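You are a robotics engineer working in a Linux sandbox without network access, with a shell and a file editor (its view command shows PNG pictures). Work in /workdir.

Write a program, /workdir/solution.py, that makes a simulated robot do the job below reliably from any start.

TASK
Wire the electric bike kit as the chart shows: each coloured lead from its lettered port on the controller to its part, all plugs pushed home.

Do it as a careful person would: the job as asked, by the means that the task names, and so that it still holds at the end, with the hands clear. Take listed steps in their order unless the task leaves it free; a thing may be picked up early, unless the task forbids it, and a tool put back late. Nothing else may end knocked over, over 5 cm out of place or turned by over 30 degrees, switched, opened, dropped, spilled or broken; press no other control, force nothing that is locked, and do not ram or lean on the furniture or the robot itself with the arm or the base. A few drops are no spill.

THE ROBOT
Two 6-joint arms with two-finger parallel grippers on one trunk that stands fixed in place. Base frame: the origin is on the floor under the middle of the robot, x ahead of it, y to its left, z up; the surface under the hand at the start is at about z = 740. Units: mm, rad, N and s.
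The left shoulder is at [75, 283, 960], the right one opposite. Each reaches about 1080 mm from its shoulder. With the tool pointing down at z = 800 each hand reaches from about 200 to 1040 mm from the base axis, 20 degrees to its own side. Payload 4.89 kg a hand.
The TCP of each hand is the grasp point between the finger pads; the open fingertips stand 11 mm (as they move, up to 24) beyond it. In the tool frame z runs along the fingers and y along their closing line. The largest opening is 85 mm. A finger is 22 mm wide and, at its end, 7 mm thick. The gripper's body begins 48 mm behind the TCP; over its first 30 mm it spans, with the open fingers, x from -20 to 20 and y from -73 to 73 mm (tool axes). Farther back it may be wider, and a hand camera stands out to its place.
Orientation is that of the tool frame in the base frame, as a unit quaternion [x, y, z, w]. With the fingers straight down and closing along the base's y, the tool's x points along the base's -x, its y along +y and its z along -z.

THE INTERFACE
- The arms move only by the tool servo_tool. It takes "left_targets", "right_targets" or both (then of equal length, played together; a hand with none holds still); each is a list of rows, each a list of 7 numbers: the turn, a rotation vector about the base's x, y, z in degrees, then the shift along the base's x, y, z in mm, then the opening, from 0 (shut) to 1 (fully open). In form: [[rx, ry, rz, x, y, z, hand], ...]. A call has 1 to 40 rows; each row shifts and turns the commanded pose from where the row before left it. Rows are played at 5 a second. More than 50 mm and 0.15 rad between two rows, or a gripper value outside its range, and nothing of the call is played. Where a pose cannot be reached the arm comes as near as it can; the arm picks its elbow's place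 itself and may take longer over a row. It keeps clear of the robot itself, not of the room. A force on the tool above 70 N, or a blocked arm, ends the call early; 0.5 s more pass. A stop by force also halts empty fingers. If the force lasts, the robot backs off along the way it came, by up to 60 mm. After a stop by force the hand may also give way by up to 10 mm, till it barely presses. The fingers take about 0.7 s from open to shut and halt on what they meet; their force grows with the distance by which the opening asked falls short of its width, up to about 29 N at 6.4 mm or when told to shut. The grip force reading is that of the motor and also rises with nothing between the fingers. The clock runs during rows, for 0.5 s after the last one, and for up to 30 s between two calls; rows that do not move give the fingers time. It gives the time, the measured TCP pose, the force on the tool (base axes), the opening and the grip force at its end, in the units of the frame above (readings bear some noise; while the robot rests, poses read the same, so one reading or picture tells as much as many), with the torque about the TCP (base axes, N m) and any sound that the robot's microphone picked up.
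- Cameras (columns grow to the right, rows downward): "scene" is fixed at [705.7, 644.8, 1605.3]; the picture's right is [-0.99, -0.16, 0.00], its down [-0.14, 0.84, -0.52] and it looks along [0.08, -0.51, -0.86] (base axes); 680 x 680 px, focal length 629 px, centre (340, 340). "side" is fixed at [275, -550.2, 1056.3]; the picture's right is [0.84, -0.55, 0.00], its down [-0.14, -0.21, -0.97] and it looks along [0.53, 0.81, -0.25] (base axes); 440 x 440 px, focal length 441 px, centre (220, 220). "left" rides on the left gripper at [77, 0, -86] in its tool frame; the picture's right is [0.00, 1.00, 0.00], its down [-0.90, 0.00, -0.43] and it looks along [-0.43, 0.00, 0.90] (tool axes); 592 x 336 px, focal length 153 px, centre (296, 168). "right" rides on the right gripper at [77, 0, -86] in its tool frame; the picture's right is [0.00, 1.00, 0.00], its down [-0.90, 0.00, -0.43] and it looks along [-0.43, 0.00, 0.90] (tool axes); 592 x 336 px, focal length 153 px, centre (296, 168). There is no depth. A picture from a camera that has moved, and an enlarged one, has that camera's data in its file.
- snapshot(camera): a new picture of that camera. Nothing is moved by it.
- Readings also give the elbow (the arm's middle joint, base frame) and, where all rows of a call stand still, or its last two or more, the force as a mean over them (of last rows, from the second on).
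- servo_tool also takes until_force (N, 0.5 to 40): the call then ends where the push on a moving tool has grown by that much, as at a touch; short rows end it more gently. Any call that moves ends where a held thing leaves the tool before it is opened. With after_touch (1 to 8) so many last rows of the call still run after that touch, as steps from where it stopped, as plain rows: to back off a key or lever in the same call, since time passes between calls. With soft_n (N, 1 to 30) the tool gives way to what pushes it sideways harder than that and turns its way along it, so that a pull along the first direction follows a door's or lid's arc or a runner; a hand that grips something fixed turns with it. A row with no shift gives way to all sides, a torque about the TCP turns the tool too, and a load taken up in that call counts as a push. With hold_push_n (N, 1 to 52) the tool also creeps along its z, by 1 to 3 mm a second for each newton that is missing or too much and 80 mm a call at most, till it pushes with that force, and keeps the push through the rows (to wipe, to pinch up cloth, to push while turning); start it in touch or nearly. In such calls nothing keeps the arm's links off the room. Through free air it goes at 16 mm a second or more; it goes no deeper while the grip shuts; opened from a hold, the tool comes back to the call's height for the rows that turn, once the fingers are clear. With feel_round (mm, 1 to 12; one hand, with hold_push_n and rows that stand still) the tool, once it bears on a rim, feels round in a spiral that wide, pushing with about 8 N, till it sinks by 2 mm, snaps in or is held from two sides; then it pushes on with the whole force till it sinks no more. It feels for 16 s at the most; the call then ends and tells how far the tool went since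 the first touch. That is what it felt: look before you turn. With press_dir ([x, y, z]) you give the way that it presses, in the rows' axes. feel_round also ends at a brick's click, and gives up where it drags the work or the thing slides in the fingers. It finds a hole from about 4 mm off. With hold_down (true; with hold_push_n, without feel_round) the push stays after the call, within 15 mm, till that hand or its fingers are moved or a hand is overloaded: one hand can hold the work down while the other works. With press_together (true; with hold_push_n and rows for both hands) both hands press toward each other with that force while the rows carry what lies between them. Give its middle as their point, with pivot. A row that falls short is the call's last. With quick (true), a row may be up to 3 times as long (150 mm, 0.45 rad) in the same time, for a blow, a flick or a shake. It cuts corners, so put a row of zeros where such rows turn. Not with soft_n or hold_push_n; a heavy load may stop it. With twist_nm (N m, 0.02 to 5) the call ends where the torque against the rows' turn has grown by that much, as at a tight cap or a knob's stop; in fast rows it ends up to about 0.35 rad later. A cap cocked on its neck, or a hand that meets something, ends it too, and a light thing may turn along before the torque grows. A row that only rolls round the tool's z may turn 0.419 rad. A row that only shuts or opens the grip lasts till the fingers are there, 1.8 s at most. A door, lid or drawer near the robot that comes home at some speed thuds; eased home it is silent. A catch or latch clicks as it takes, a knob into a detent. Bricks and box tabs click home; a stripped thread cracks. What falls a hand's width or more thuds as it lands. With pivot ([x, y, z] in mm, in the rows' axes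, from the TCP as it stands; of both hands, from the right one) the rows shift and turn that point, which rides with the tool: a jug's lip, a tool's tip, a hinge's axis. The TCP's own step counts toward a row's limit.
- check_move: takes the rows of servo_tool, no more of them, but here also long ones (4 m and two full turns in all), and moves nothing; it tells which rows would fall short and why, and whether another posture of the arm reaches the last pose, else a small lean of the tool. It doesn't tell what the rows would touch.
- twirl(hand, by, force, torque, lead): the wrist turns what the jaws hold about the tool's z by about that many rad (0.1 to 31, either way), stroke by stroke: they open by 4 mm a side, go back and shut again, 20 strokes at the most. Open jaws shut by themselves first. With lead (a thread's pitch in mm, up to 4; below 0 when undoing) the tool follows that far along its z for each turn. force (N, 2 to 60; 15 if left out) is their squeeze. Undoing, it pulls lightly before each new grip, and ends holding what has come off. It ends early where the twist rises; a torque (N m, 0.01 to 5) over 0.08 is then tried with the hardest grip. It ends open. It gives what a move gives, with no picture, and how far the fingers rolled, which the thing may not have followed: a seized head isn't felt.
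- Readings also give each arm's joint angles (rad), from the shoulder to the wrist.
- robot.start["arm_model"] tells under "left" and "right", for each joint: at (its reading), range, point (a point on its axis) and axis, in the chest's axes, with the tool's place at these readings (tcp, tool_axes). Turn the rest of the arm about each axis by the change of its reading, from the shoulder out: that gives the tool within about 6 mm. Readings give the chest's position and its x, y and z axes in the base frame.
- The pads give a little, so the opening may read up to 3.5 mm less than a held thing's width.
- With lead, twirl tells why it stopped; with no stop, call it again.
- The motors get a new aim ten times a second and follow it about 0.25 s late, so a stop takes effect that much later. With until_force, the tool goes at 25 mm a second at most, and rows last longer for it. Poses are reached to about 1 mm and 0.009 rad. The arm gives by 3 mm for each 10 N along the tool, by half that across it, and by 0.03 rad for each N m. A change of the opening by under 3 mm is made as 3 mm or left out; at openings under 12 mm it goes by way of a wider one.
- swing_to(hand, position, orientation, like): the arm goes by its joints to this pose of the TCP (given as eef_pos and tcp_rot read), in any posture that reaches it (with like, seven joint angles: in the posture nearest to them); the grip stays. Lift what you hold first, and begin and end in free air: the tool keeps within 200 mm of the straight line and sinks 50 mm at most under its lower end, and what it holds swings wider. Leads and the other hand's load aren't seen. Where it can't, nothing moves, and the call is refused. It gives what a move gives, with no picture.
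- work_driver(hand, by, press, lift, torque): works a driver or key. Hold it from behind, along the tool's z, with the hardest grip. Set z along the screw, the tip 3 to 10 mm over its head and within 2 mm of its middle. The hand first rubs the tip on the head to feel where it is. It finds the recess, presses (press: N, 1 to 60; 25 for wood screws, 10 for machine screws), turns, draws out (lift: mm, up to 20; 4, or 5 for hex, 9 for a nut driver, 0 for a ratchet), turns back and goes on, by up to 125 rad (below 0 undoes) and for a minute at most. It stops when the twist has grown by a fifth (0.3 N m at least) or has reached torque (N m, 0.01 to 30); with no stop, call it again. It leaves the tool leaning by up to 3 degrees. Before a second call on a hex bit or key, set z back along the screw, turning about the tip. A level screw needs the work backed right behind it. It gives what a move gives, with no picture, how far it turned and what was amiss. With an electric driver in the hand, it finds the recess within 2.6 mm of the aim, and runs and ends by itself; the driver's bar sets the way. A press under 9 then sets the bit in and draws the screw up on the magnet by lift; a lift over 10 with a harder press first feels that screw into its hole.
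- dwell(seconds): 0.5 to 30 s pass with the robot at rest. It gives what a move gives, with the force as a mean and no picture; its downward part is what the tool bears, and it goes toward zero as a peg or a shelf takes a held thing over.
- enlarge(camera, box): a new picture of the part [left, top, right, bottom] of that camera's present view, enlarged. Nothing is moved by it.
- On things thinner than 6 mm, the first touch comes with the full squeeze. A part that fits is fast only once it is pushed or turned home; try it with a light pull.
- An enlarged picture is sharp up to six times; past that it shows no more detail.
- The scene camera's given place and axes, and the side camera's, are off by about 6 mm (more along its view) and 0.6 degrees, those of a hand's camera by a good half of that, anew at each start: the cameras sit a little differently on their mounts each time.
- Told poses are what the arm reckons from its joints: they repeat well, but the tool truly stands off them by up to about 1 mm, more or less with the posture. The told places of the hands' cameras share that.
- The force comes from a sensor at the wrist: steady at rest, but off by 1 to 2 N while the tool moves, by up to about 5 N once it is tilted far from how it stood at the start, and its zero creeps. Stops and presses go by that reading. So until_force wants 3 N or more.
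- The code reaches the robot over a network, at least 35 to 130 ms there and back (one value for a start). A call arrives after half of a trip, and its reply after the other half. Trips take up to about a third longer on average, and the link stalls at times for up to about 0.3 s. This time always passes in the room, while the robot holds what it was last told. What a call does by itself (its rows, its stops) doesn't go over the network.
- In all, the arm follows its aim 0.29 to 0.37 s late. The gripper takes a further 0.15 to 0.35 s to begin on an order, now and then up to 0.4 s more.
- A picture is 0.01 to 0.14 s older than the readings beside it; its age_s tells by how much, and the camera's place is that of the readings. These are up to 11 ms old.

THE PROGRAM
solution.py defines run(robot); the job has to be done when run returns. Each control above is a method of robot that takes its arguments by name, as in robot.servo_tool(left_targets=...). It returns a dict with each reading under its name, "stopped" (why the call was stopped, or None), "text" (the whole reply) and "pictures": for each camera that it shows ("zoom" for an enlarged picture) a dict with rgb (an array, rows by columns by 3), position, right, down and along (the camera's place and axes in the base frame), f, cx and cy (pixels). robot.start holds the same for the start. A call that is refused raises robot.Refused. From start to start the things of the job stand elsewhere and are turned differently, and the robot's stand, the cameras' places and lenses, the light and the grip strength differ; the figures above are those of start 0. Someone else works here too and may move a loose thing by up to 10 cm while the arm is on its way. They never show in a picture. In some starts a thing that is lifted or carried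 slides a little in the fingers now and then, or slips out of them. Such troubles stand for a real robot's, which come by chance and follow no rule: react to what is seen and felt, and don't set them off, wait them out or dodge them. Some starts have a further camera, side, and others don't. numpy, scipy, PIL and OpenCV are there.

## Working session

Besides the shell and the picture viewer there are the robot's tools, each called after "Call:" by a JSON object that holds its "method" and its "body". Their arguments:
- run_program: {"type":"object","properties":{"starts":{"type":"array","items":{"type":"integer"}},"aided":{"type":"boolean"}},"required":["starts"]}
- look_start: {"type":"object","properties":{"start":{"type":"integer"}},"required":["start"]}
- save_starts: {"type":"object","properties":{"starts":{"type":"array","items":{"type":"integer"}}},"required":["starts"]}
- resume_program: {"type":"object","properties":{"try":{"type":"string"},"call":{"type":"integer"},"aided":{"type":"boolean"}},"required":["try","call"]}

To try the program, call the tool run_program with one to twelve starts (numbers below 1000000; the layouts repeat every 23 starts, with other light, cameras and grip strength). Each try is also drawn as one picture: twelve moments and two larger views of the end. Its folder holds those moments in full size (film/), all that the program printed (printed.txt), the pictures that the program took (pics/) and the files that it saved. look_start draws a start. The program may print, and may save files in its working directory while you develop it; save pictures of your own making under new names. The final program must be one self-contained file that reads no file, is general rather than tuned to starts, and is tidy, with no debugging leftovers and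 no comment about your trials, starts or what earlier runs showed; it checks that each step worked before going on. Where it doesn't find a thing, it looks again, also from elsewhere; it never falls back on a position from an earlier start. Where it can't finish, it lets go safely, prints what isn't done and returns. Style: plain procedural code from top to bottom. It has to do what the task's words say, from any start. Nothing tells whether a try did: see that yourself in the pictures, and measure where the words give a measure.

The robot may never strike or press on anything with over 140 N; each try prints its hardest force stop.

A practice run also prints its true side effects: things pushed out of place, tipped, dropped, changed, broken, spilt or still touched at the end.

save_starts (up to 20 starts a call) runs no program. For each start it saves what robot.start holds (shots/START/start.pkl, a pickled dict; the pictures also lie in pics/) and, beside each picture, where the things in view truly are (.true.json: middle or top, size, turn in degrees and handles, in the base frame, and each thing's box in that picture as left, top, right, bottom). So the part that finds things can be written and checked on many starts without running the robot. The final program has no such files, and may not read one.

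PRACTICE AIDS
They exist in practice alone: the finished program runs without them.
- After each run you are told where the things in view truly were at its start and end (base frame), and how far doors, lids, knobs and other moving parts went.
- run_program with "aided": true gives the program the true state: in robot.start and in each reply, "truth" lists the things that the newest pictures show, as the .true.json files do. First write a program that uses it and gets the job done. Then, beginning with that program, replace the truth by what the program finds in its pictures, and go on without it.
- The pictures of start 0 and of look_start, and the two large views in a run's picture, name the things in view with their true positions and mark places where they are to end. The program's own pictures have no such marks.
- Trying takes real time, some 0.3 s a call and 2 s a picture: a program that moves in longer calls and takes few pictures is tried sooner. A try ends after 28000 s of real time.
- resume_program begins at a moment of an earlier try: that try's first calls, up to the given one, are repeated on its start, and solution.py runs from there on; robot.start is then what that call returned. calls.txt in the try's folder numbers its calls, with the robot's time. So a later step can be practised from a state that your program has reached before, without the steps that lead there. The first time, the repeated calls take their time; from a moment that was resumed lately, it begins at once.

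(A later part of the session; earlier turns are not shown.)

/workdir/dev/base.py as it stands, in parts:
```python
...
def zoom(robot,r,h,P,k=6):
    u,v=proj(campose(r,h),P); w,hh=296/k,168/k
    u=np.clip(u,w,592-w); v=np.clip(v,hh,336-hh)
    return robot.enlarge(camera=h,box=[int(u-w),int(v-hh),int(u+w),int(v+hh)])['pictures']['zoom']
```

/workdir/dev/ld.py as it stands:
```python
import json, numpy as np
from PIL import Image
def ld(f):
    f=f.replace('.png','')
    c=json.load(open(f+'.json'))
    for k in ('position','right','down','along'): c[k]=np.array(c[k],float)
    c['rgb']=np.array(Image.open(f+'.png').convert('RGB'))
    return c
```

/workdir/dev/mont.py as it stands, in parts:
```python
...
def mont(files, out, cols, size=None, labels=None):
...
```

View /workdir/v/a.png

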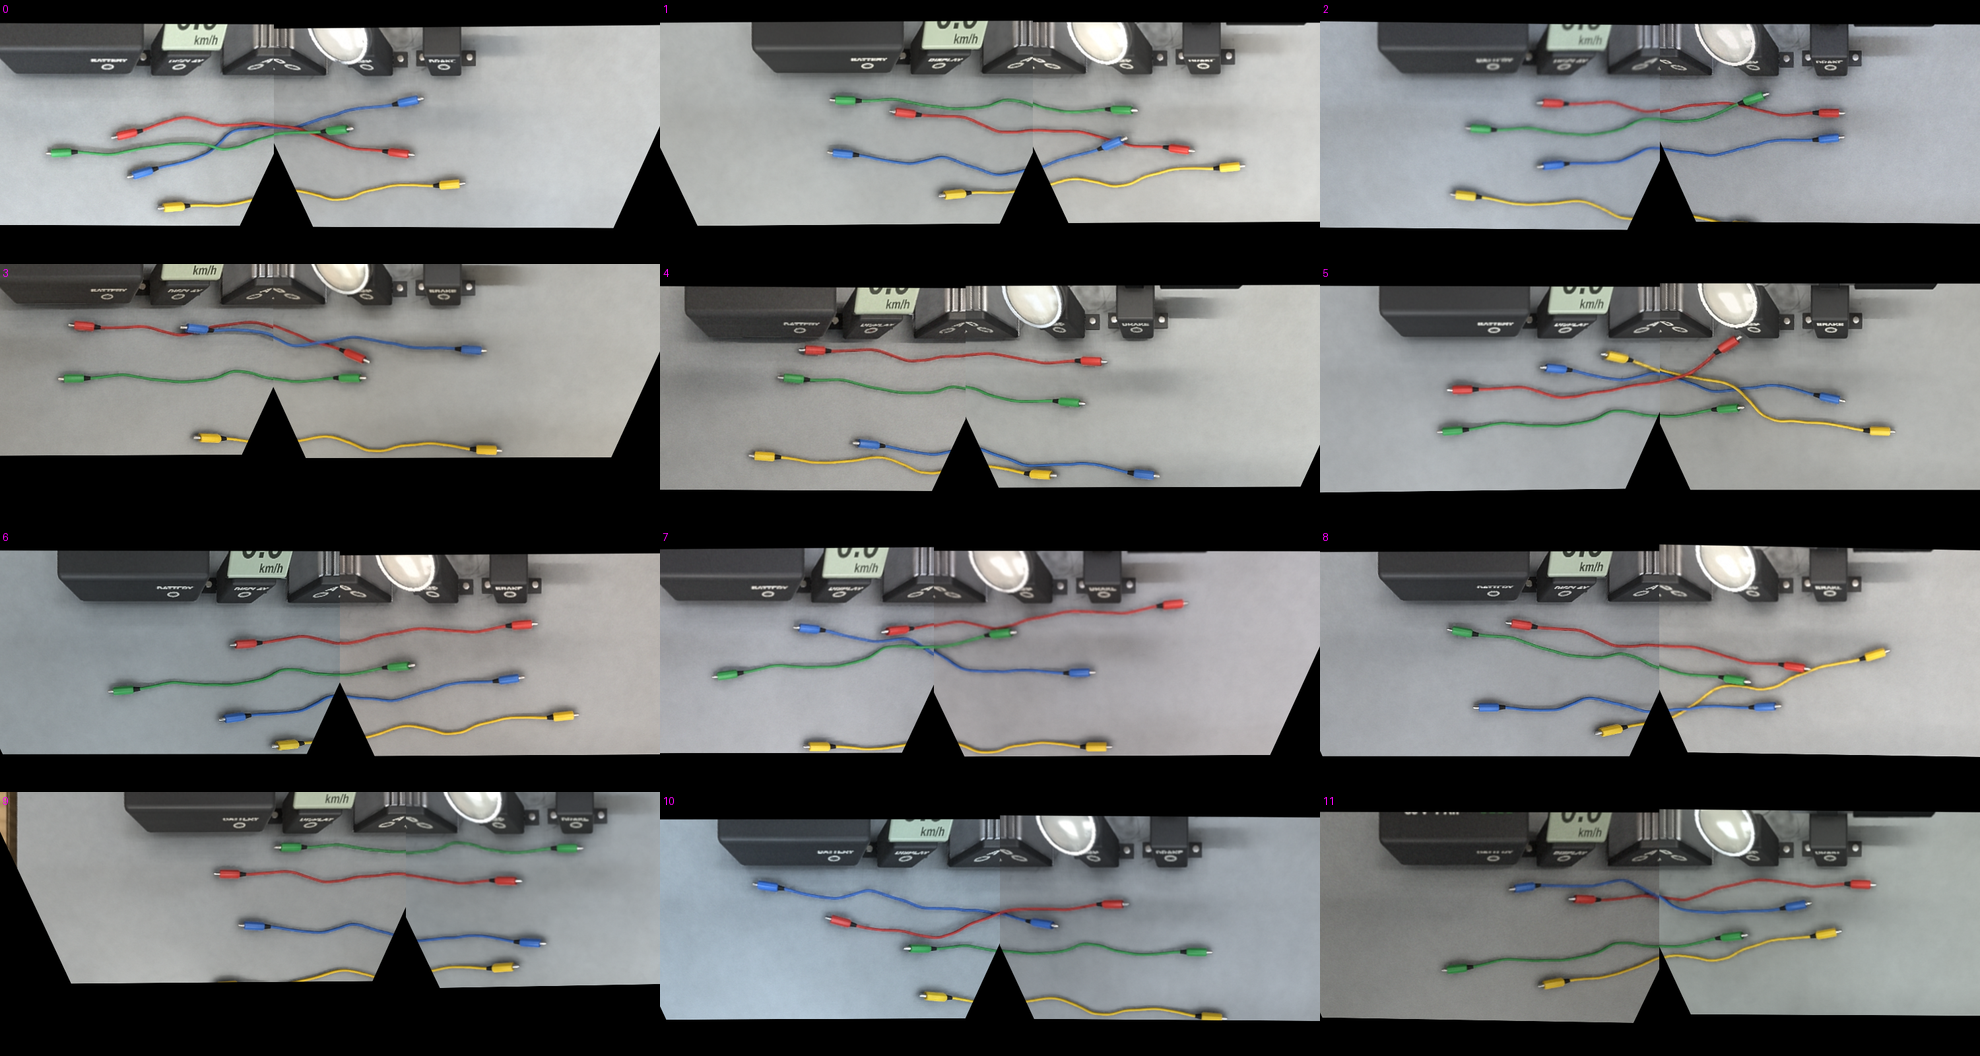

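View /workdir/v/b.png

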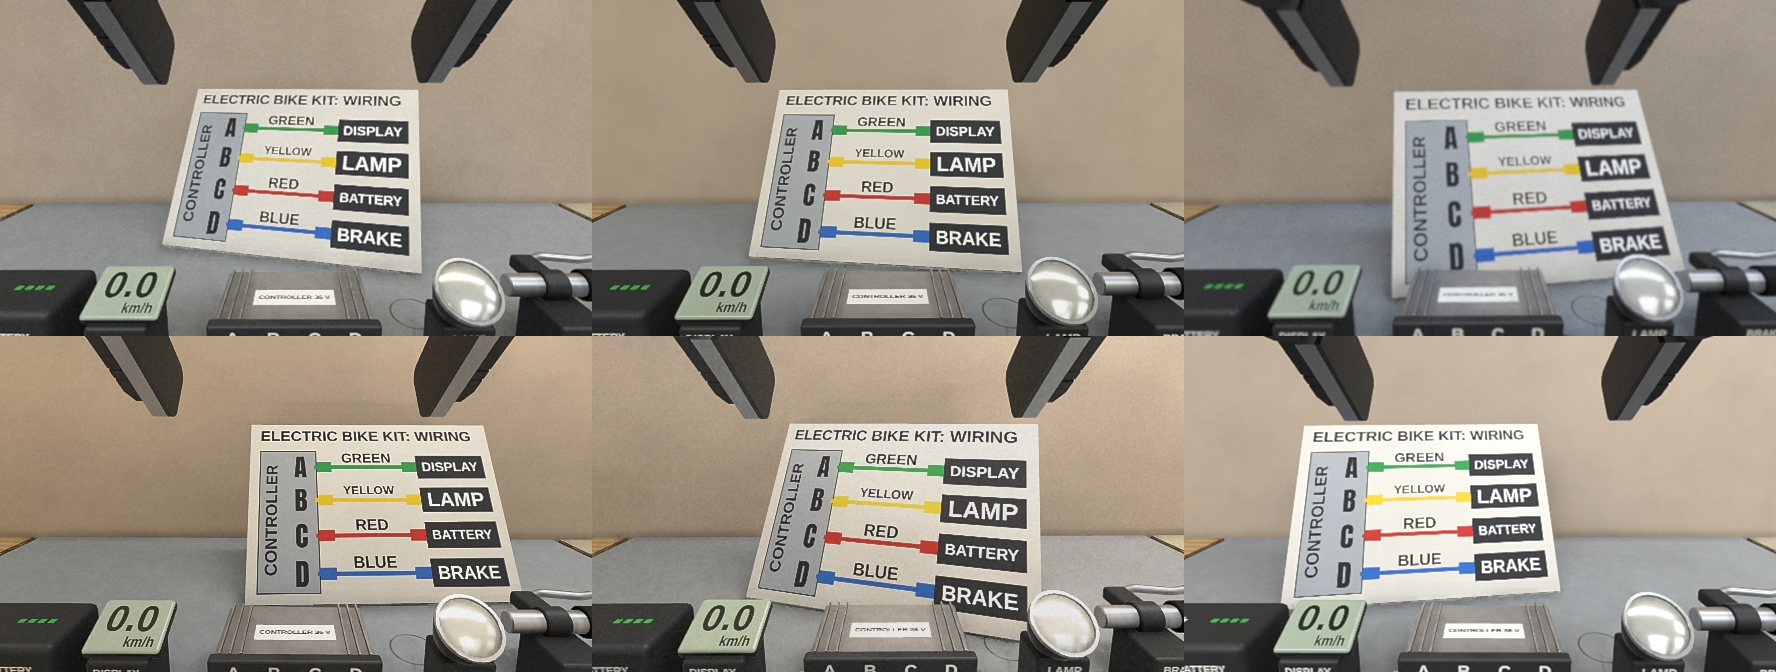

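```bash
cd /workdir && ls && cat src/10_base.py
```

```text
dev
pics
runs
shots
solution.py
src
start0
v
"""Wire the electric bike kit: each coloured lead from its controller port to its part."""
import itertools

import cv2
import numpy as np
from scipy import ndimage, optimize
from scipy.spatial import cKDTree
from scipy.spatial.transform import Rotation

HANDS = {"left": 1, "right": -1}
UP = np.array([0.0, 0.0, 1.0])
TOOL_DOWN = np.diag([-1.0, 1.0, -1.0])
CAMERA_AT = np.array([77.0, 0.0, -86.0])
CAMERA_AXES = np.array([[0, 1, 0], [-0.9033, 0, -0.429], [-0.429, 0, 0.9033]]).T
VIEW_SIZE = np.array([592, 336])
VIEW_FOCUS = 153.0
FULL_OPEN = 85.0
BENCH_ABOUT = 740.0

# The kit and the fingers, in mm.
RING_RADIUS, RING_BAND = 6.86, 2.75
PLUG_RADIUS, PIN_TIP, PIN_LENGTH = 6.4, 25.0, 10.0
FINGER_TIP, FINGER_HALF, FINGER_THICK = 24.5, 11.0, 7.0
TILT = 20.0


# ---------------------------------------------------------------- geometry

def unit(v):
    return v / np.linalg.norm(v, axis=-1, keepdims=True)


def heading(yaw, pitch=0.0):
    """The unit vector at that yaw and pitch, in degrees."""
    yaw, pitch = np.radians(yaw), np.radians(pitch)
    return np.array([np.cos(yaw) * np.cos(pitch), np.sin(yaw) * np.cos(pitch), np.sin(pitch)])


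def yaw_of(v):
    return np.degrees(np.arctan2(v[1], v[0]))


def wrap(angle):
    return (angle + 180.0) % 360.0 - 180.0


def tool_axes(yaw, tilt, lean=0.0):
    """A hand that points down, tilted towards its heading and leant to its right."""
    return Rotation.from_euler("ZXY", [yaw, lean, -tilt], degrees=True).as_matrix() @ TOOL_DOWN


def tool_angles(axes):
    yaw, lean, tilt = Rotation.from_matrix(axes @ TOOL_DOWN).as_euler("ZXY", degrees=True)
    return np.array([yaw, -tilt, lean])


# ---------------------------------------------------------------- moving

def note(state, reply):
    """Keep a reply's readings and the sounds that came with it."""
    state["now"] = reply
    state["heard"] += [line for line in reply["text"].splitlines() if line.startswith("heard")]
    return reply


def tool_pose(state, hand):
    now = state["now"]
    return np.array(now[hand + "_eef_pos"], float), Rotation.from_quat(now[hand + "_tcp_rot"]).as_matrix()


def route_rows(state, hand, route, step):
    """Rows that take the hand through the poses (position, angles) of a route."""
    place, axes = tool_pose(state, hand)
    angles, rows = tool_angles(axes), []
    for goal, goal_angles in route:
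        turn = np.append(goal_angles, 0.0)[:3] - angles
        count = int(max(1, np.ceil(np.linalg.norm(goal - place) / step), np.ceil(np.linalg.norm(turn) / 7.5)))
        for k in range(1, count + 1):
            turned = tool_axes(*(angles + turn * k / count))
            spin = Rotation.from_matrix(turned @ axes.T).as_rotvec(degrees=True)
            rows.append([*spin, *((goal - place) / count)])
            axes = turned
        place, angles = np.array(goal, float), angles + turn
    return rows


def play(robot, state, rows, **options):
    """Play rows for one hand or both, each at its present opening; False if they were cut short."""
    count = max(len(r) for r in rows.values())
    for first in range(0, count, 40):
        targets = {}
        for hand, own in rows.items():
            own = (own + [[0] * 6] * count)[first:min(first + 40, count)]
            targets[hand + "_targets"] = [[*map(float, row), state["opening"][hand] / FULL_OPEN] for row in own]
        if note(state, robot.servo_tool(**targets, **options))["stopped"]:
            return False
    return True


def move(robot, state, routes, step=45.0, rest=0, **options):
    rows = {hand: route_rows(state, hand, route, step) + [[0] * 6] * rest for hand, route in routes.items()}
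    return play(robot, state, rows, **options)


def shift(robot, state, hand, by, step=45.0, rest=0, **options):
    count = int(max(1, np.ceil(np.linalg.norm(by) / step)))
    rows = [[0, 0, 0, *(np.array(by) / count)]] * count + [[0] * 6] * rest
    return play(robot, state, {hand: rows}, **options)


def set_opening(robot, state, hand, opening):
    state["opening"][hand] = float(opening)
    play(robot, state, {hand: [[0] * 6] * 3})
    return state["now"][hand + "_opening"]


def parking(hand):
    return np.array([520.0, 480.0 * HANDS[hand], BENCH_ABOUT + 250]), (0, 0)


def other(hand):
    return "right" if hand == "left" else "left"


# ---------------------------------------------------------------- cameras

def mounted(picture, error):
    """A picture as a camera, with the error of its mount (shift, turn) taken out."""
    axes = np.column_stack([picture[k] for k in ("right", "down", "along")]).astype(float)
    return {"rgb": picture.get("rgb"), "f": picture["f"], "centre": np.array([picture["cx"], picture["cy"]]),
            "eye": np.array(picture["position"], float) + axes @ error[:3],
            "axes": axes @ Rotation.from_rotvec(error[3:]).as_matrix(), "told": picture}


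def project(camera, points):
    local = (np.asarray(points) - camera["eye"]) @ camera["axes"]
    return camera["centre"] + camera["f"] * local[..., :2] / np.maximum(local[..., 2:], 1.0)


def rays(camera, pixels):
    local = (np.asarray(pixels) - camera["centre"]) / camera["f"]
    return local @ camera["axes"][:, :2].T + camera["axes"][:, 2]


def on_plane(camera, pixels, point, normal):
    ray = rays(camera, pixels)
    return camera["eye"] + ray * (((point - camera["eye"]) @ normal) / (ray @ normal))[..., None]


def sample(image, pixels):
    where = [pixels[..., 1] - 0.5, pixels[..., 0] - 0.5]
    return ndimage.map_coordinates(image, where, order=1, mode="nearest")


def look(robot, state, hand, point, zoom):
    """An enlarged picture from the hand's camera, centred on a point."""
    place, axes = tool_pose(state, hand)
    error = state["mount"][hand]
    local = (point - place - axes @ CAMERA_AT) @ axes @ CAMERA_AXES - error[:3]
    half = VIEW_SIZE / 2 / zoom
    middle = np.clip(VIEW_SIZE / 2 + VIEW_FOCUS * local[:2] / max(local[2], 1.0), half, VIEW_SIZE - half)
    box = [int(round(v)) for v in (*(middle - half), *(middle + half))]
    return mounted(robot.enlarge(camera=hand, box=box)["pictures"]["zoom"], error)


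def pose_to_see(point, distance, dip, angles):
    """The hand's pose that puts its camera at that distance from a point, looking down by dip."""
    eye = point - distance * heading(angles[0], -dip)
    return eye - tool_axes(*angles) @ CAMERA_AT, angles
```

```bash
cd /workdir && cat src/20_sockets.py && ls src && cat dev/lib.py && cat dev/ik.py && tail -50 solution.py
```

```text
# ---------------------------------------------------------------- sockets

def fit_ring(camera, centre, inward):
    """The middle of the white ring near a guess, from its known size; None if no ring fits."""
    grey = camera["rgb"].astype(np.float32).mean(2)
    angles = np.linspace(0, 2 * np.pi, 48, endpoint=False)[:, None]
    spokes = np.cos(angles) * np.cross(UP, inward) + np.sin(angles) * UP
    radii = np.arange(4.3, 9.5, 0.05)
    for _ in range(4):
        profile = sample(grey, project(camera, centre + spokes[:, None] * radii[:, None]))
        dark, light = np.percentile(profile, [15, 80])
        white = np.clip(2 * (profile - dark) / max(light - dark, 1.0) - 0.5, 0, 1)
        good = (white[:, 0] < 0.3) & (white[:, -1] < 0.3) & (abs(white.sum(1) * 0.05 - RING_BAND) < 0.5)
        if good.sum() < 14 or light - dark < 25:
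            return None
        middles = white[good] @ radii / white[good].sum(1)
        pixels = project(camera, centre + spokes[good] * middles[:, None])
        fit = optimize.least_squares(
            lambda c: np.linalg.norm(on_plane(camera, pixels, c, inward) - c, axis=1) - RING_RADIUS,
            centre, loss="soft_l1", f_scale=0.1)
        centre = fit.x
    if good.sum() < 26 or fit.fun.std() > 0.2:
        return None
    return centre, good.mean()


def find_rings(camera, inward):
    """The whole socket rings that a picture shows."""
    grey = cv2.GaussianBlur(camera["rgb"].astype(np.float32).mean(2), (0, 0), 0.6)
    size = (int(camera["f"] / 60) * 2 + 3,) * 2
    dark, light = ndimage.minimum_filter(grey, size), ndimage.maximum_filter(grey, size)
    mask = ((grey > (dark + light) / 2) & (light - dark > 30)).astype(np.uint8)
    outlines, family = cv2.findContours(mask, cv2.RETR_CCOMP, cv2.CHAIN_APPROX_NONE)
    found = []
    for k, outline in enumerate(outlines):
        if family[0, k, 2] < 0 or not 30 < len(outline) < 500:
            continue
        pixels = outline[:, 0] + 0.5
        flat = on_plane(camera, pixels, camera["eye"] + 100 * inward, inward)
        middle = (flat.max(0) + flat.min(0)) / 2
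        radius = np.linalg.norm(flat - middle, axis=1)
        if radius.std() > 0.1 * radius.mean() or (rays(camera, pixels) @ inward).min() < 0.1:
            continue
        scale = (RING_RADIUS + RING_BAND / 2) / radius.mean() / (1 + np.pi / len(outline))
        ring = fit_ring(camera, camera["eye"] + (middle - camera["eye"]) * scale, inward)
        if ring and ring[1] > 0.8 and 15 < ring[0][2] - BENCH_ABOUT < 70:
            found.append(ring[0])
    return found


def clusters(points, within):
    groups = []
    for point in points:
        near = [g for g in groups if np.linalg.norm(np.median(g, 0) - point) < within]
        if near:
            near[0].append(point)
        else:
            groups.append([point])
    return [np.median(g, 0) for g in groups]


def row_normal(sockets):
    """The level direction into the faces of a row of sockets."""
    slope = np.polyfit([s[1] for s in sockets], [s[0] for s in sockets], 1)[0]
    return unit(np.array([1.0, -slope, 0.0]))


def search_sockets(robot, state, views):
    """Sweep both cameras along the bench until all eight sockets are seen; left to right."""
    rings, inward = [], heading(0)
    for ahead, aside, high in ((700, 170, 160), (740, 300, 140), (650, 130, 130), (780, 200, 170)):
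        move(robot, state, {hand: [(np.array([ahead, side * aside, BENCH_ABOUT + high]), (0, 45))]
                            for hand, side in HANDS.items()}, rest=2)
        for hand, side in HANDS.items():
            for across in (-170, 0, 170):
                target = np.array([ahead + 160, side * aside + across, BENCH_ABOUT + 35])
                views.append((hand, look(robot, state, hand, target, 3.5)))
                rings += find_rings(views[-1][1], inward)
        sockets = clusters(rings, 20)
        if len(sockets) >= 3:
            inward = row_normal(sockets)
        if len(sockets) == 8:
            return np.array(sorted(sockets, key=lambda s: -s[1]))
    return None


def circle_ports(robot, state, views, middle, inward):
    """See the controller's ports from several sides and distances with each camera."""
    for hand, side in HANDS.items():
        for distance, dip, yaw, tilt, lean in ((290, 25, 0, 45, -30), (210, 33, -40, 42, 0), (230, 55, -10, 12, 0),
                                               (270, 42, 25, 28, 0), (220, 36, -15, 35, 25), (170, 38, 0, 30, -20)):
            pose = pose_to_see(middle, distance, dip, (yaw_of(inward) + side * yaw, tilt, side * lean))
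            move(robot, state, {hand: [pose], other(hand): [parking(other(hand))]}, rest=3)
            views.append((hand, look(robot, state, hand, middle, min(6.0, distance / 46))))


def calibrate(state, views, sockets):
    """Fit the errors of both camera mounts and the sockets' places to all rings seen."""
    for _ in range(2):
        seen, inward = [], row_normal(sockets)
        for hand, camera in views:
            camera = mounted(camera["told"], state["mount"][hand])
            for ring in find_rings(camera, inward):
                gaps = np.linalg.norm(sockets - ring, axis=1)
                if gaps.min() < 17:
                    seen.append((hand == "right", camera["told"], gaps.argmin(), (ring - camera["eye"]) @ camera["axes"]))

        def misfit(x):
            mounts, places = x[:14].reshape(2, 7), x[14:].reshape(-1, 3)
            out = [(mounts * [0.03, 0.03, 0.03, 15, 15, 15, 40]).ravel(), (places - sockets).ravel() / 100]
            for which, picture, index, local in seen:
                camera = mounted(picture, mounts[int(which), :6])
                gap = (places[index] - camera["eye"]) @ camera["axes"] - local * (1 + mounts[int(which), 6])
                out.append(gap - 0.8 * (gap @ unit(local)) * unit(local))
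            return np.concatenate(out)

        fit = optimize.least_squares(misfit, np.r_[np.zeros(14), sockets.ravel()], loss="soft_l1", f_scale=0.3,
                                     x_scale="jac")
        state["mount"] = {"left": fit.x[:6], "right": fit.x[7:13]}
        sockets = fit.x[14:].reshape(-1, 3)
        print("DBG calib", len(seen), fit.x[:14].round(4).tolist(), fit.fun.std().round(3))
    return sockets, min(sum(s[0] == which for s in seen) for which in (False, True)) >= 12
10_base.py
20_sockets.py
import sys,glob,json,re,time; sys.path.insert(0,'/workdir/dev')
from ld import *; from mont import *
exec(''.join(open(f).read() for f in sorted(glob.glob('/workdir/src/*.py'))))
np.set_printoptions(suppress=True,precision=1,linewidth=220)
def runinfo(d):
    L=open(d+'/printed.txt').read().split('\n')
    x=np.array(eval(re.search(r'\[.*?\]',[l for l in L if l.startswith('DBG calib')][-1]).group(0)))
    so=np.array(eval([l for l in L if l.startswith('DBG sockets')][-1][12:]))
    return {'left':x[:6],'right':x[7:13]},so
def topmap(cam,z,x0=560,x1=960,y0=-480,y1=520,k=1):
    X,Y=np.meshgrid(np.arange(x1,x0,-1/k),np.arange(y1,y0,-1/k),indexing='ij')
    uv=project(cam,np.stack([X,Y,0*X+z],-1)).astype(np.float32)-.5
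    return cv2.remap(cam['rgb'],uv[...,0],uv[...,1],cv2.INTER_LINEAR)
import sys; sys.path.insert(0,'dev')
from base import *
from scipy import optimize as opt
def T(yaw,tilt): return rot([0,0,1],yaw)@rot([0,1,0],-tilt)@DOWN
s=pickle.load(open('shots/0/start.pkl','rb'))
def fk(m,q):
    R=np.eye(3);t=np.zeros(3)
    for i in range(7):
        if i==2: continue
        Ri=Rot.from_rotvec(np.array(m['axis'][i])*(q[i]-m['at'][i])).as_matrix();p=np.array(m['point'][i])
        t=t+R@(p-Ri@p);R=R@Ri
    return R@m['tcp']+t+[0,0,960],R@np.array(m['tool_axes']).T
def ik(h,p,R):
    m=s['arm_model'][h]
    def f(q):
        a,b=fk(m,q); return np.r_[a-p,200*Rot.from_matrix(b@R.T).as_rotvec(),1e-3*q[2]]
    o=opt.least_squares(f,m['at']); return o.x,np.linalg.norm(o.fun)
if __name__=='__main__':
  for tilt in (10,15,20,25):
    for h,ys in (('right',(-250,-100,0,100)),('left',(-50,0,50,100,200,300))):
        print(tilt,h,[(x,y,round(ik(h,[x-24,y,800],T(0,tilt))[0][3],2)) for x in (850,920) for y in ys])
        for distance, dip, yaw, tilt, lean in ((290, 25, 0, 45, -30), (210, 33, -40, 42, 0), (230, 55, -10, 12, 0),
                                               (270, 42, 25, 28, 0), (220, 36, -15, 35, 25), (170, 38, 0, 30, -20)):
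            pose = pose_to_see(middle, distance, dip, (yaw_of(inward) + side * yaw, tilt, side * lean))
            move(robot, state, {hand: [pose], other(hand): [parking(other(hand))]}, rest=3)
            views.append((hand, look(robot, state, hand, middle, min(6.0, distance / 46))))


def calibrate(state, views, sockets):
    """Fit the errors of both camera mounts and the sockets' places to all rings seen."""
    for _ in range(2):
        seen, inward = [], row_normal(sockets)
        for hand, camera in views:
            camera = mounted(camera["told"], state["mount"][hand])
            for ring in find_rings(camera, inward):
                gaps = np.linalg.norm(sockets - ring, axis=1)
                if gaps.min() < 17:
                    seen.append((hand == "right", camera["told"], gaps.argmin(), (ring - camera["eye"]) @ camera["axes"]))

        def misfit(x):
            mounts, places = x[:14].reshape(2, 7), x[14:].reshape(-1, 3)
            out = [(mounts * [0.03, 0.03, 0.03, 15, 15, 15, 40]).ravel(), (places - sockets).ravel() / 100]
            for which, picture, index, local in seen:
                camera = mounted(picture, mounts[int(which), :6])
                gap = (places[index] - camera["eye"]) @ camera["axes"] - local * (1 + mounts[int(which), 6])
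                out.append(gap - 0.8 * (gap @ unit(local)) * unit(local))
            return np.concatenate(out)

        fit = optimize.least_squares(misfit, np.r_[np.zeros(14), sockets.ravel()], loss="soft_l1", f_scale=0.3,
                                     x_scale="jac")
        state["mount"] = {"left": fit.x[:6], "right": fit.x[7:13]}
        sockets = fit.x[14:].reshape(-1, 3)
        print("DBG calib", len(seen), fit.x[:14].round(4).tolist(), fit.fun.std().round(3))
    return sockets, min(sum(s[0] == which for s in seen) for which in (False, True)) >= 12
def run(robot):
    state={"now":robot.start,"heard":[],"opening":{h:85. for h in HANDS},"mount":{h:np.zeros(6) for h in HANDS}}
    views=[]
    sockets=search_sockets(robot,state,views)
    circle_ports(robot,state,views,sockets[2:6].mean(0),row_normal(sockets))
    sockets,ok=calibrate(state,views,sockets)
    print('DBG sockets',np.round(sockets,1).tolist())
    inward=row_normal(sockets)
    mid=np.mean(sockets,0); along=np.cross(UP,inward); mid[2]=740
    for back,aside in ((215,130),(110,280)):
        move(robot,state,{h:[(mid-back*inward+s*aside*along+300*UP-tool_axes(yaw_of(inward),0)@CAMERA_AT,(yaw_of(inward),0))] for h,s in HANDS.items()},rest=2)
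        for h,s in HANDS.items():
            look(robot,state,h,mid-140*inward+s*aside*along,1.8)
    h='left'
    move(robot,state,{h:[(mid-150*inward+290*UP,(yaw_of(inward),55))],'right':[parking('right')]},rest=2)
    look(robot,state,h,mid+300*inward+130*UP,1)
    look(robot,state,h,mid+300*inward+130*UP,2.2)
```

```bash
cd /workdir && cat dev/fit1.py && cat dev/ld.py dev/mont.py && ls runs runs/010_start0 runs/010_start0/pics | head -90 && cat shots/0/pics/*scene*.true.json | head -c 3000
```

```text
from scipy import ndimage as ndi, optimize as opt
UP=np.array([0,0,1.])
def unit(v): return v/np.linalg.norm(v,axis=-1,keepdims=True)
def sample(img,uv): return ndi.map_coordinates(img,[uv[...,1]-.5,uv[...,0]-.5],order=1,mode='nearest')
def ring_fit(c,C,n):
    g=c['rgb'].astype(float).mean(2)
    e1=np.cross(UP,n); a=np.linspace(0,2*np.pi,48,endpoint=False); D=np.cos(a)[:,None]*e1+np.sin(a)[:,None]*UP
    rr=np.arange(4.2,9.6,.05)
    for it in range(3):
        uv=proj(c,C+D[:,None]*rr[None,:,None]); pr=sample(g,uv)
        lo,hi=np.percentile(pr,15),np.percentile(pr,80); w=np.clip((pr-lo)/(hi-lo)*2-.5,0,1)
        ok=(w[:,0]<.3)&(w[:,-1]<.3)&(abs(w.sum(1)*.05-2.75)<.5)
        rm=(w*rr).sum(1)/np.maximum(w.sum(1),1e-6)
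        d=ray(c,proj(c,C+D[ok]*rm[ok,None]))
        def res(x): return np.linalg.norm(c['position']+d*(((x-c['position'])@n)/(d@n))[:,None]-x,axis=1)-6.86
        f=opt.least_squares(res,C,loss='soft_l1',f_scale=.1); C=f.x
    return C,ok.sum(),f.fun.std()
TINT={'red':(200,40,35),'green':(40,150,60),'blue':(40,95,200),'yellow':(225,180,25)}
def tint(rgb,col):
    t=np.array(TINT[col],float); t=unit(t-t.mean())
    return rgb.astype(np.float32)@t.astype(np.float32)
PM=[6.3,14.3,6.2,-15,3.9,-25,2.2]
def marks(C,a,eye,pm=PM):
    e=eye-C; v=unit(e-(e@a)*a); w=np.cross(a,v); P,Tn,O,G=[],[],[],[]
    for s in np.linspace(-12.5,12.5,9):
        for k in (-1,1): P.append(C+s*a+pm[0]*(k*w+.09*v)*.996);Tn.append(a);O.append(k*w);G.append(0)
    for g,(s,r,span,out,n) in enumerate(((pm[1],pm[2],55,1,13),(pm[3],pm[4],80,-1,13),(pm[5],pm[6],50,1,5))):
        for t in np.radians(np.linspace(-span,span,n)):
            P.append(C+s*a+r*(np.cos(t)*v+np.sin(t)*w));Tn.append(-np.sin(t)*v+np.cos(t)*w);O.append(out*a);G.append(g+1)
    return np.array(P),np.array(Tn),np.array(O),np.array(G)
def find_edges(c,m,C,a,reach,pm=PM):
    P,Tn,O,G=marks(C,a,c['position'],pm); uv=proj(c,P); t=unit(proj(c,P+.1*Tn)-uv); n=np.stack([t[:,1],-t[:,0]],1)
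    n*=np.sign(((proj(c,P+.1*O)-uv)*n).sum(1))[:,None]
    k=c['f']/((C-c['position'])@c['along']); s=np.arange(-reach*k,reach*k,.25)
    pr=sample(m,uv[:,None]+n[:,None]*s[None,:,None]); gr=-ndi.gaussian_filter1d(pr,4,axis=1,order=1)*4
    i=gr.argmax(1); return uv+n*s[i][:,None],n,(gr.max(1)>6)&(i>0)&(i<len(s)-1),G
def axis(y,p): return np.array([np.cos(y)*np.cos(p),np.sin(y)*np.cos(p),np.sin(p)])
def plug_fit(c,col,C,a,pm=PM):
    m=tint(c['rgb'],col); x=np.r_[C,np.arctan2(a[1],a[0]),np.arcsin(a[2])]
    for reach in (4,3,2,1,1):
        E,n,ok,G=find_edges(c,m,x[:3],axis(*x[3:]),reach,pm)
        res=lambda x:((proj(c,marks(x[:3],axis(*x[3:]),c['position'],pm)[0])-E)*n).sum(1)[ok]
        f=opt.least_squares(res,x,loss='soft_l1',f_scale=1,x_scale=[1,1,1,.03,.03]); x=f.x
    return x,f.fun,(E,n,ok,G)
import json, numpy as np
from PIL import Image
def ld(f):
    f=f.replace('.png','')
    c=json.load(open(f+'.json'))
    for k in ('position','right','down','along'): c[k]=np.array(c[k],float)
    c['rgb']=np.array(Image.open(f+'.png').convert('RGB'))
    return c
import sys
from PIL import Image, ImageDraw
def mont(files, out, cols, size=None, labels=None):
    ims=[f if isinstance(f,Image.Image) else Image.open(f).convert('RGB') for f in files]
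    if size: ims=[i.resize((size,int(i.height*size/i.width)),Image.LANCZOS) for i in ims]
    w=max(i.width for i in ims); h=max(i.height for i in ims)
    rows=(len(ims)+cols-1)//cols
    M=Image.new('RGB',(w*cols,h*rows))
    for k,i in enumerate(ims):
        M.paste(i,((k%cols)*w,(k//cols)*h))
        if labels: ImageDraw.Draw(M).text(((k%cols)*w+3,(k//cols)*h+3),str(labels[k]),fill=(255,0,255))
    M.save(out)
if __name__=='__main__':
    mont(sys.argv[4:],sys.argv[1],int(sys.argv[2]),int(sys.argv[3]) or None,[f.split('/')[-1] for f in sys.argv[4:]])
runs:
003_start0
004_start0
005_start0
006_start0
007_start0
008_start0
008_start1
008_start2
008_start3
009_start0
010_start0
010_start1
010_start10
010_start11
010_start2
010_start3
010_start4
010_start5
010_start6
010_start7
010_start8
010_start9

runs/010_start0:
calls.txt
film
film.png
pics
printed.txt
solution.py

runs/010_start0/pics:
000_left.json
000_left.png
000_right.json
000_right.png
000_scene.json
000_scene.png
000_side.json
000_side.png
002_zoom.json
002_zoom.png
003_zoom.json
003_zoom.png
004_zoom.json
004_zoom.png
005_zoom.json
005_zoom.png
006_zoom.json
006_zoom.png
007_zoom.json
007_zoom.png
010_zoom.json
010_zoom.png
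012_zoom.json
012_zoom.png
015_zoom.json
015_zoom.png
017_zoom.json
017_zoom.png
020_zoom.json
020_zoom.png
022_zoom.json
022_zoom.png
025_zoom.json
025_zoom.png
027_zoom.json
027_zoom.png
030_zoom.json
030_zoom.png
032_zoom.json
032_zoom.png
035_zoom.json
035_zoom.png
037_zoom.json
037_zoom.png
040_zoom.json
040_zoom.png
041_zoom.json
041_zoom.png
043_zoom.json
043_zoom.png
044_zoom.json
044_zoom.png
047_zoom.json
047_zoom.png
048_zoom.json
048_zoom.png
{"time_s": 0.0, "things": [{"name": "green lead", "centre": [743.0, 218.0, 747.0], "corners": [[732.0, 404.0, 746.0], [732.0, 404.0, 746.0], [763.0, 32.0, 746.0], [763.0, 32.0, 746.0]], "top_z": 751.0, "box": [356, 289, 378, 509]}, {"name": "green plug", "centre": [731.0, 427.0, 746.0], "size": [13.0, 13.0, 50.0], "yaw": -177.0, "tilt": 90, "foot_top_z": [738.0, 754.0], "box": [350, 509, 361, 546]}, {"name": "green plug", "centre": [765.0, 9.0, 746.0], "size": [13.0, 13.0, 50.0], "yaw": -174.0, "tilt": 90, "foot_top_z": [738.0, 754.0], "box": [369, 266, 377, 289]}, {"name": "yellow lead", "centre": [665.0, 49.0, 742.0], "corners": [[650.0, 235.0, 746.0], [650.0, 235.0, 746.0], [681.0, -138.0, 746.0], [681.0, -138.0, 746.0]], "top_z": 746.0, "box": [422, 219, 437, 406]}, {"name": "yellow plug", "centre": [648.0, 258.0, 746.0], "size": [13.0, 13.0, 50.0], "yaw": 5.0, "tilt": 90, "foot_top_z": [740.0, 753.0], "box": [424, 406, 433, 438]}, {"name": "yellow plug", "centre": [682.0, -160.0, 746.0], "size": [13.0, 13.0, 50.0], "yaw": 5.0, "tilt": 90, "foot_top_z": [740.0, 753.0], "box": [428, 199, 435, 220]}, {"name": "red lead", "centre": [764.0, 122.0, 744.0], "corners": [[764.0, 306.0, 746.0], [733.0, -61.0, 746.0], [733.0, -61.0, 746.0], [764.0, 306.0, 746.0]], "top_z": 746.0, "box": [338, 248, 398, 439]}, {"name": "red plug",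 "centre": [759.0, 328.0, 746.0], "size": [13.0, 13.0, 50.0], "yaw": 13.0, "tilt": 90, "foot_top_z": [738.0, 754.0], "box": [342, 439, 352, 472]}, {"name": "red plug", "centre": [730.0, -84.0, 746.0], "size": [13.0, 13.0, 50.0], "yaw": -7.0, "tilt": 90, "foot_top_z": [737.0, 755.0], "box": [395, 228, 406, 249]}, {"name": "blue lead", "centre": [763.0, 106.0, 742.0], "corners": [[707.0, 283.0, 746.0], [707.0, 283.0, 746.0], [804.0, -76.0, 746.0], [804.0, -76.0, 746.0]], "top_z": 746.0, "box": [355, 237, 388, 430]}, {"name": "blue plug", "centre": [700.0, 305.0, 746.0], "size": [13.0, 13.0, 50.0], "yaw": 17.0, "tilt": 90, "foot_top_z": [740.0, 753.0], "box": [384, 430, 395, 463]}, {"name": "blue plug", "centre": [808.0, -98.0, 746.0], "size": [13.0, 13.0, 50.0], "yaw": 12.0, "tilt": 90, "foot_top_z": [740.0, 753.0], "box": [353, 216, 361, 238]}]}
```

View /workdir/start0/pics/000_scene.png

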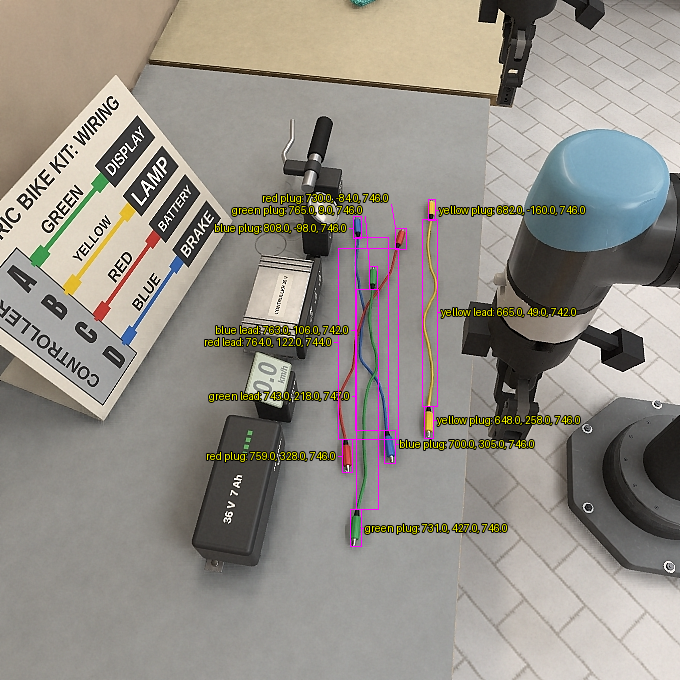

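```bash
cd /workdir && cat > /tmp/a.py <<'E'
exec(open('dev/lib.py').read())
ims=[]
for s in (0,4,5,7):
    d=f'runs/010_start{s}'
    fs=sorted(glob.glob(d+'/pics/*zoom.png'))[-6:]
    ims+=fs[:3]
mont(ims,'v/a.png',3)
E
python3 /tmp/a.py
```

```text
(no output)
```

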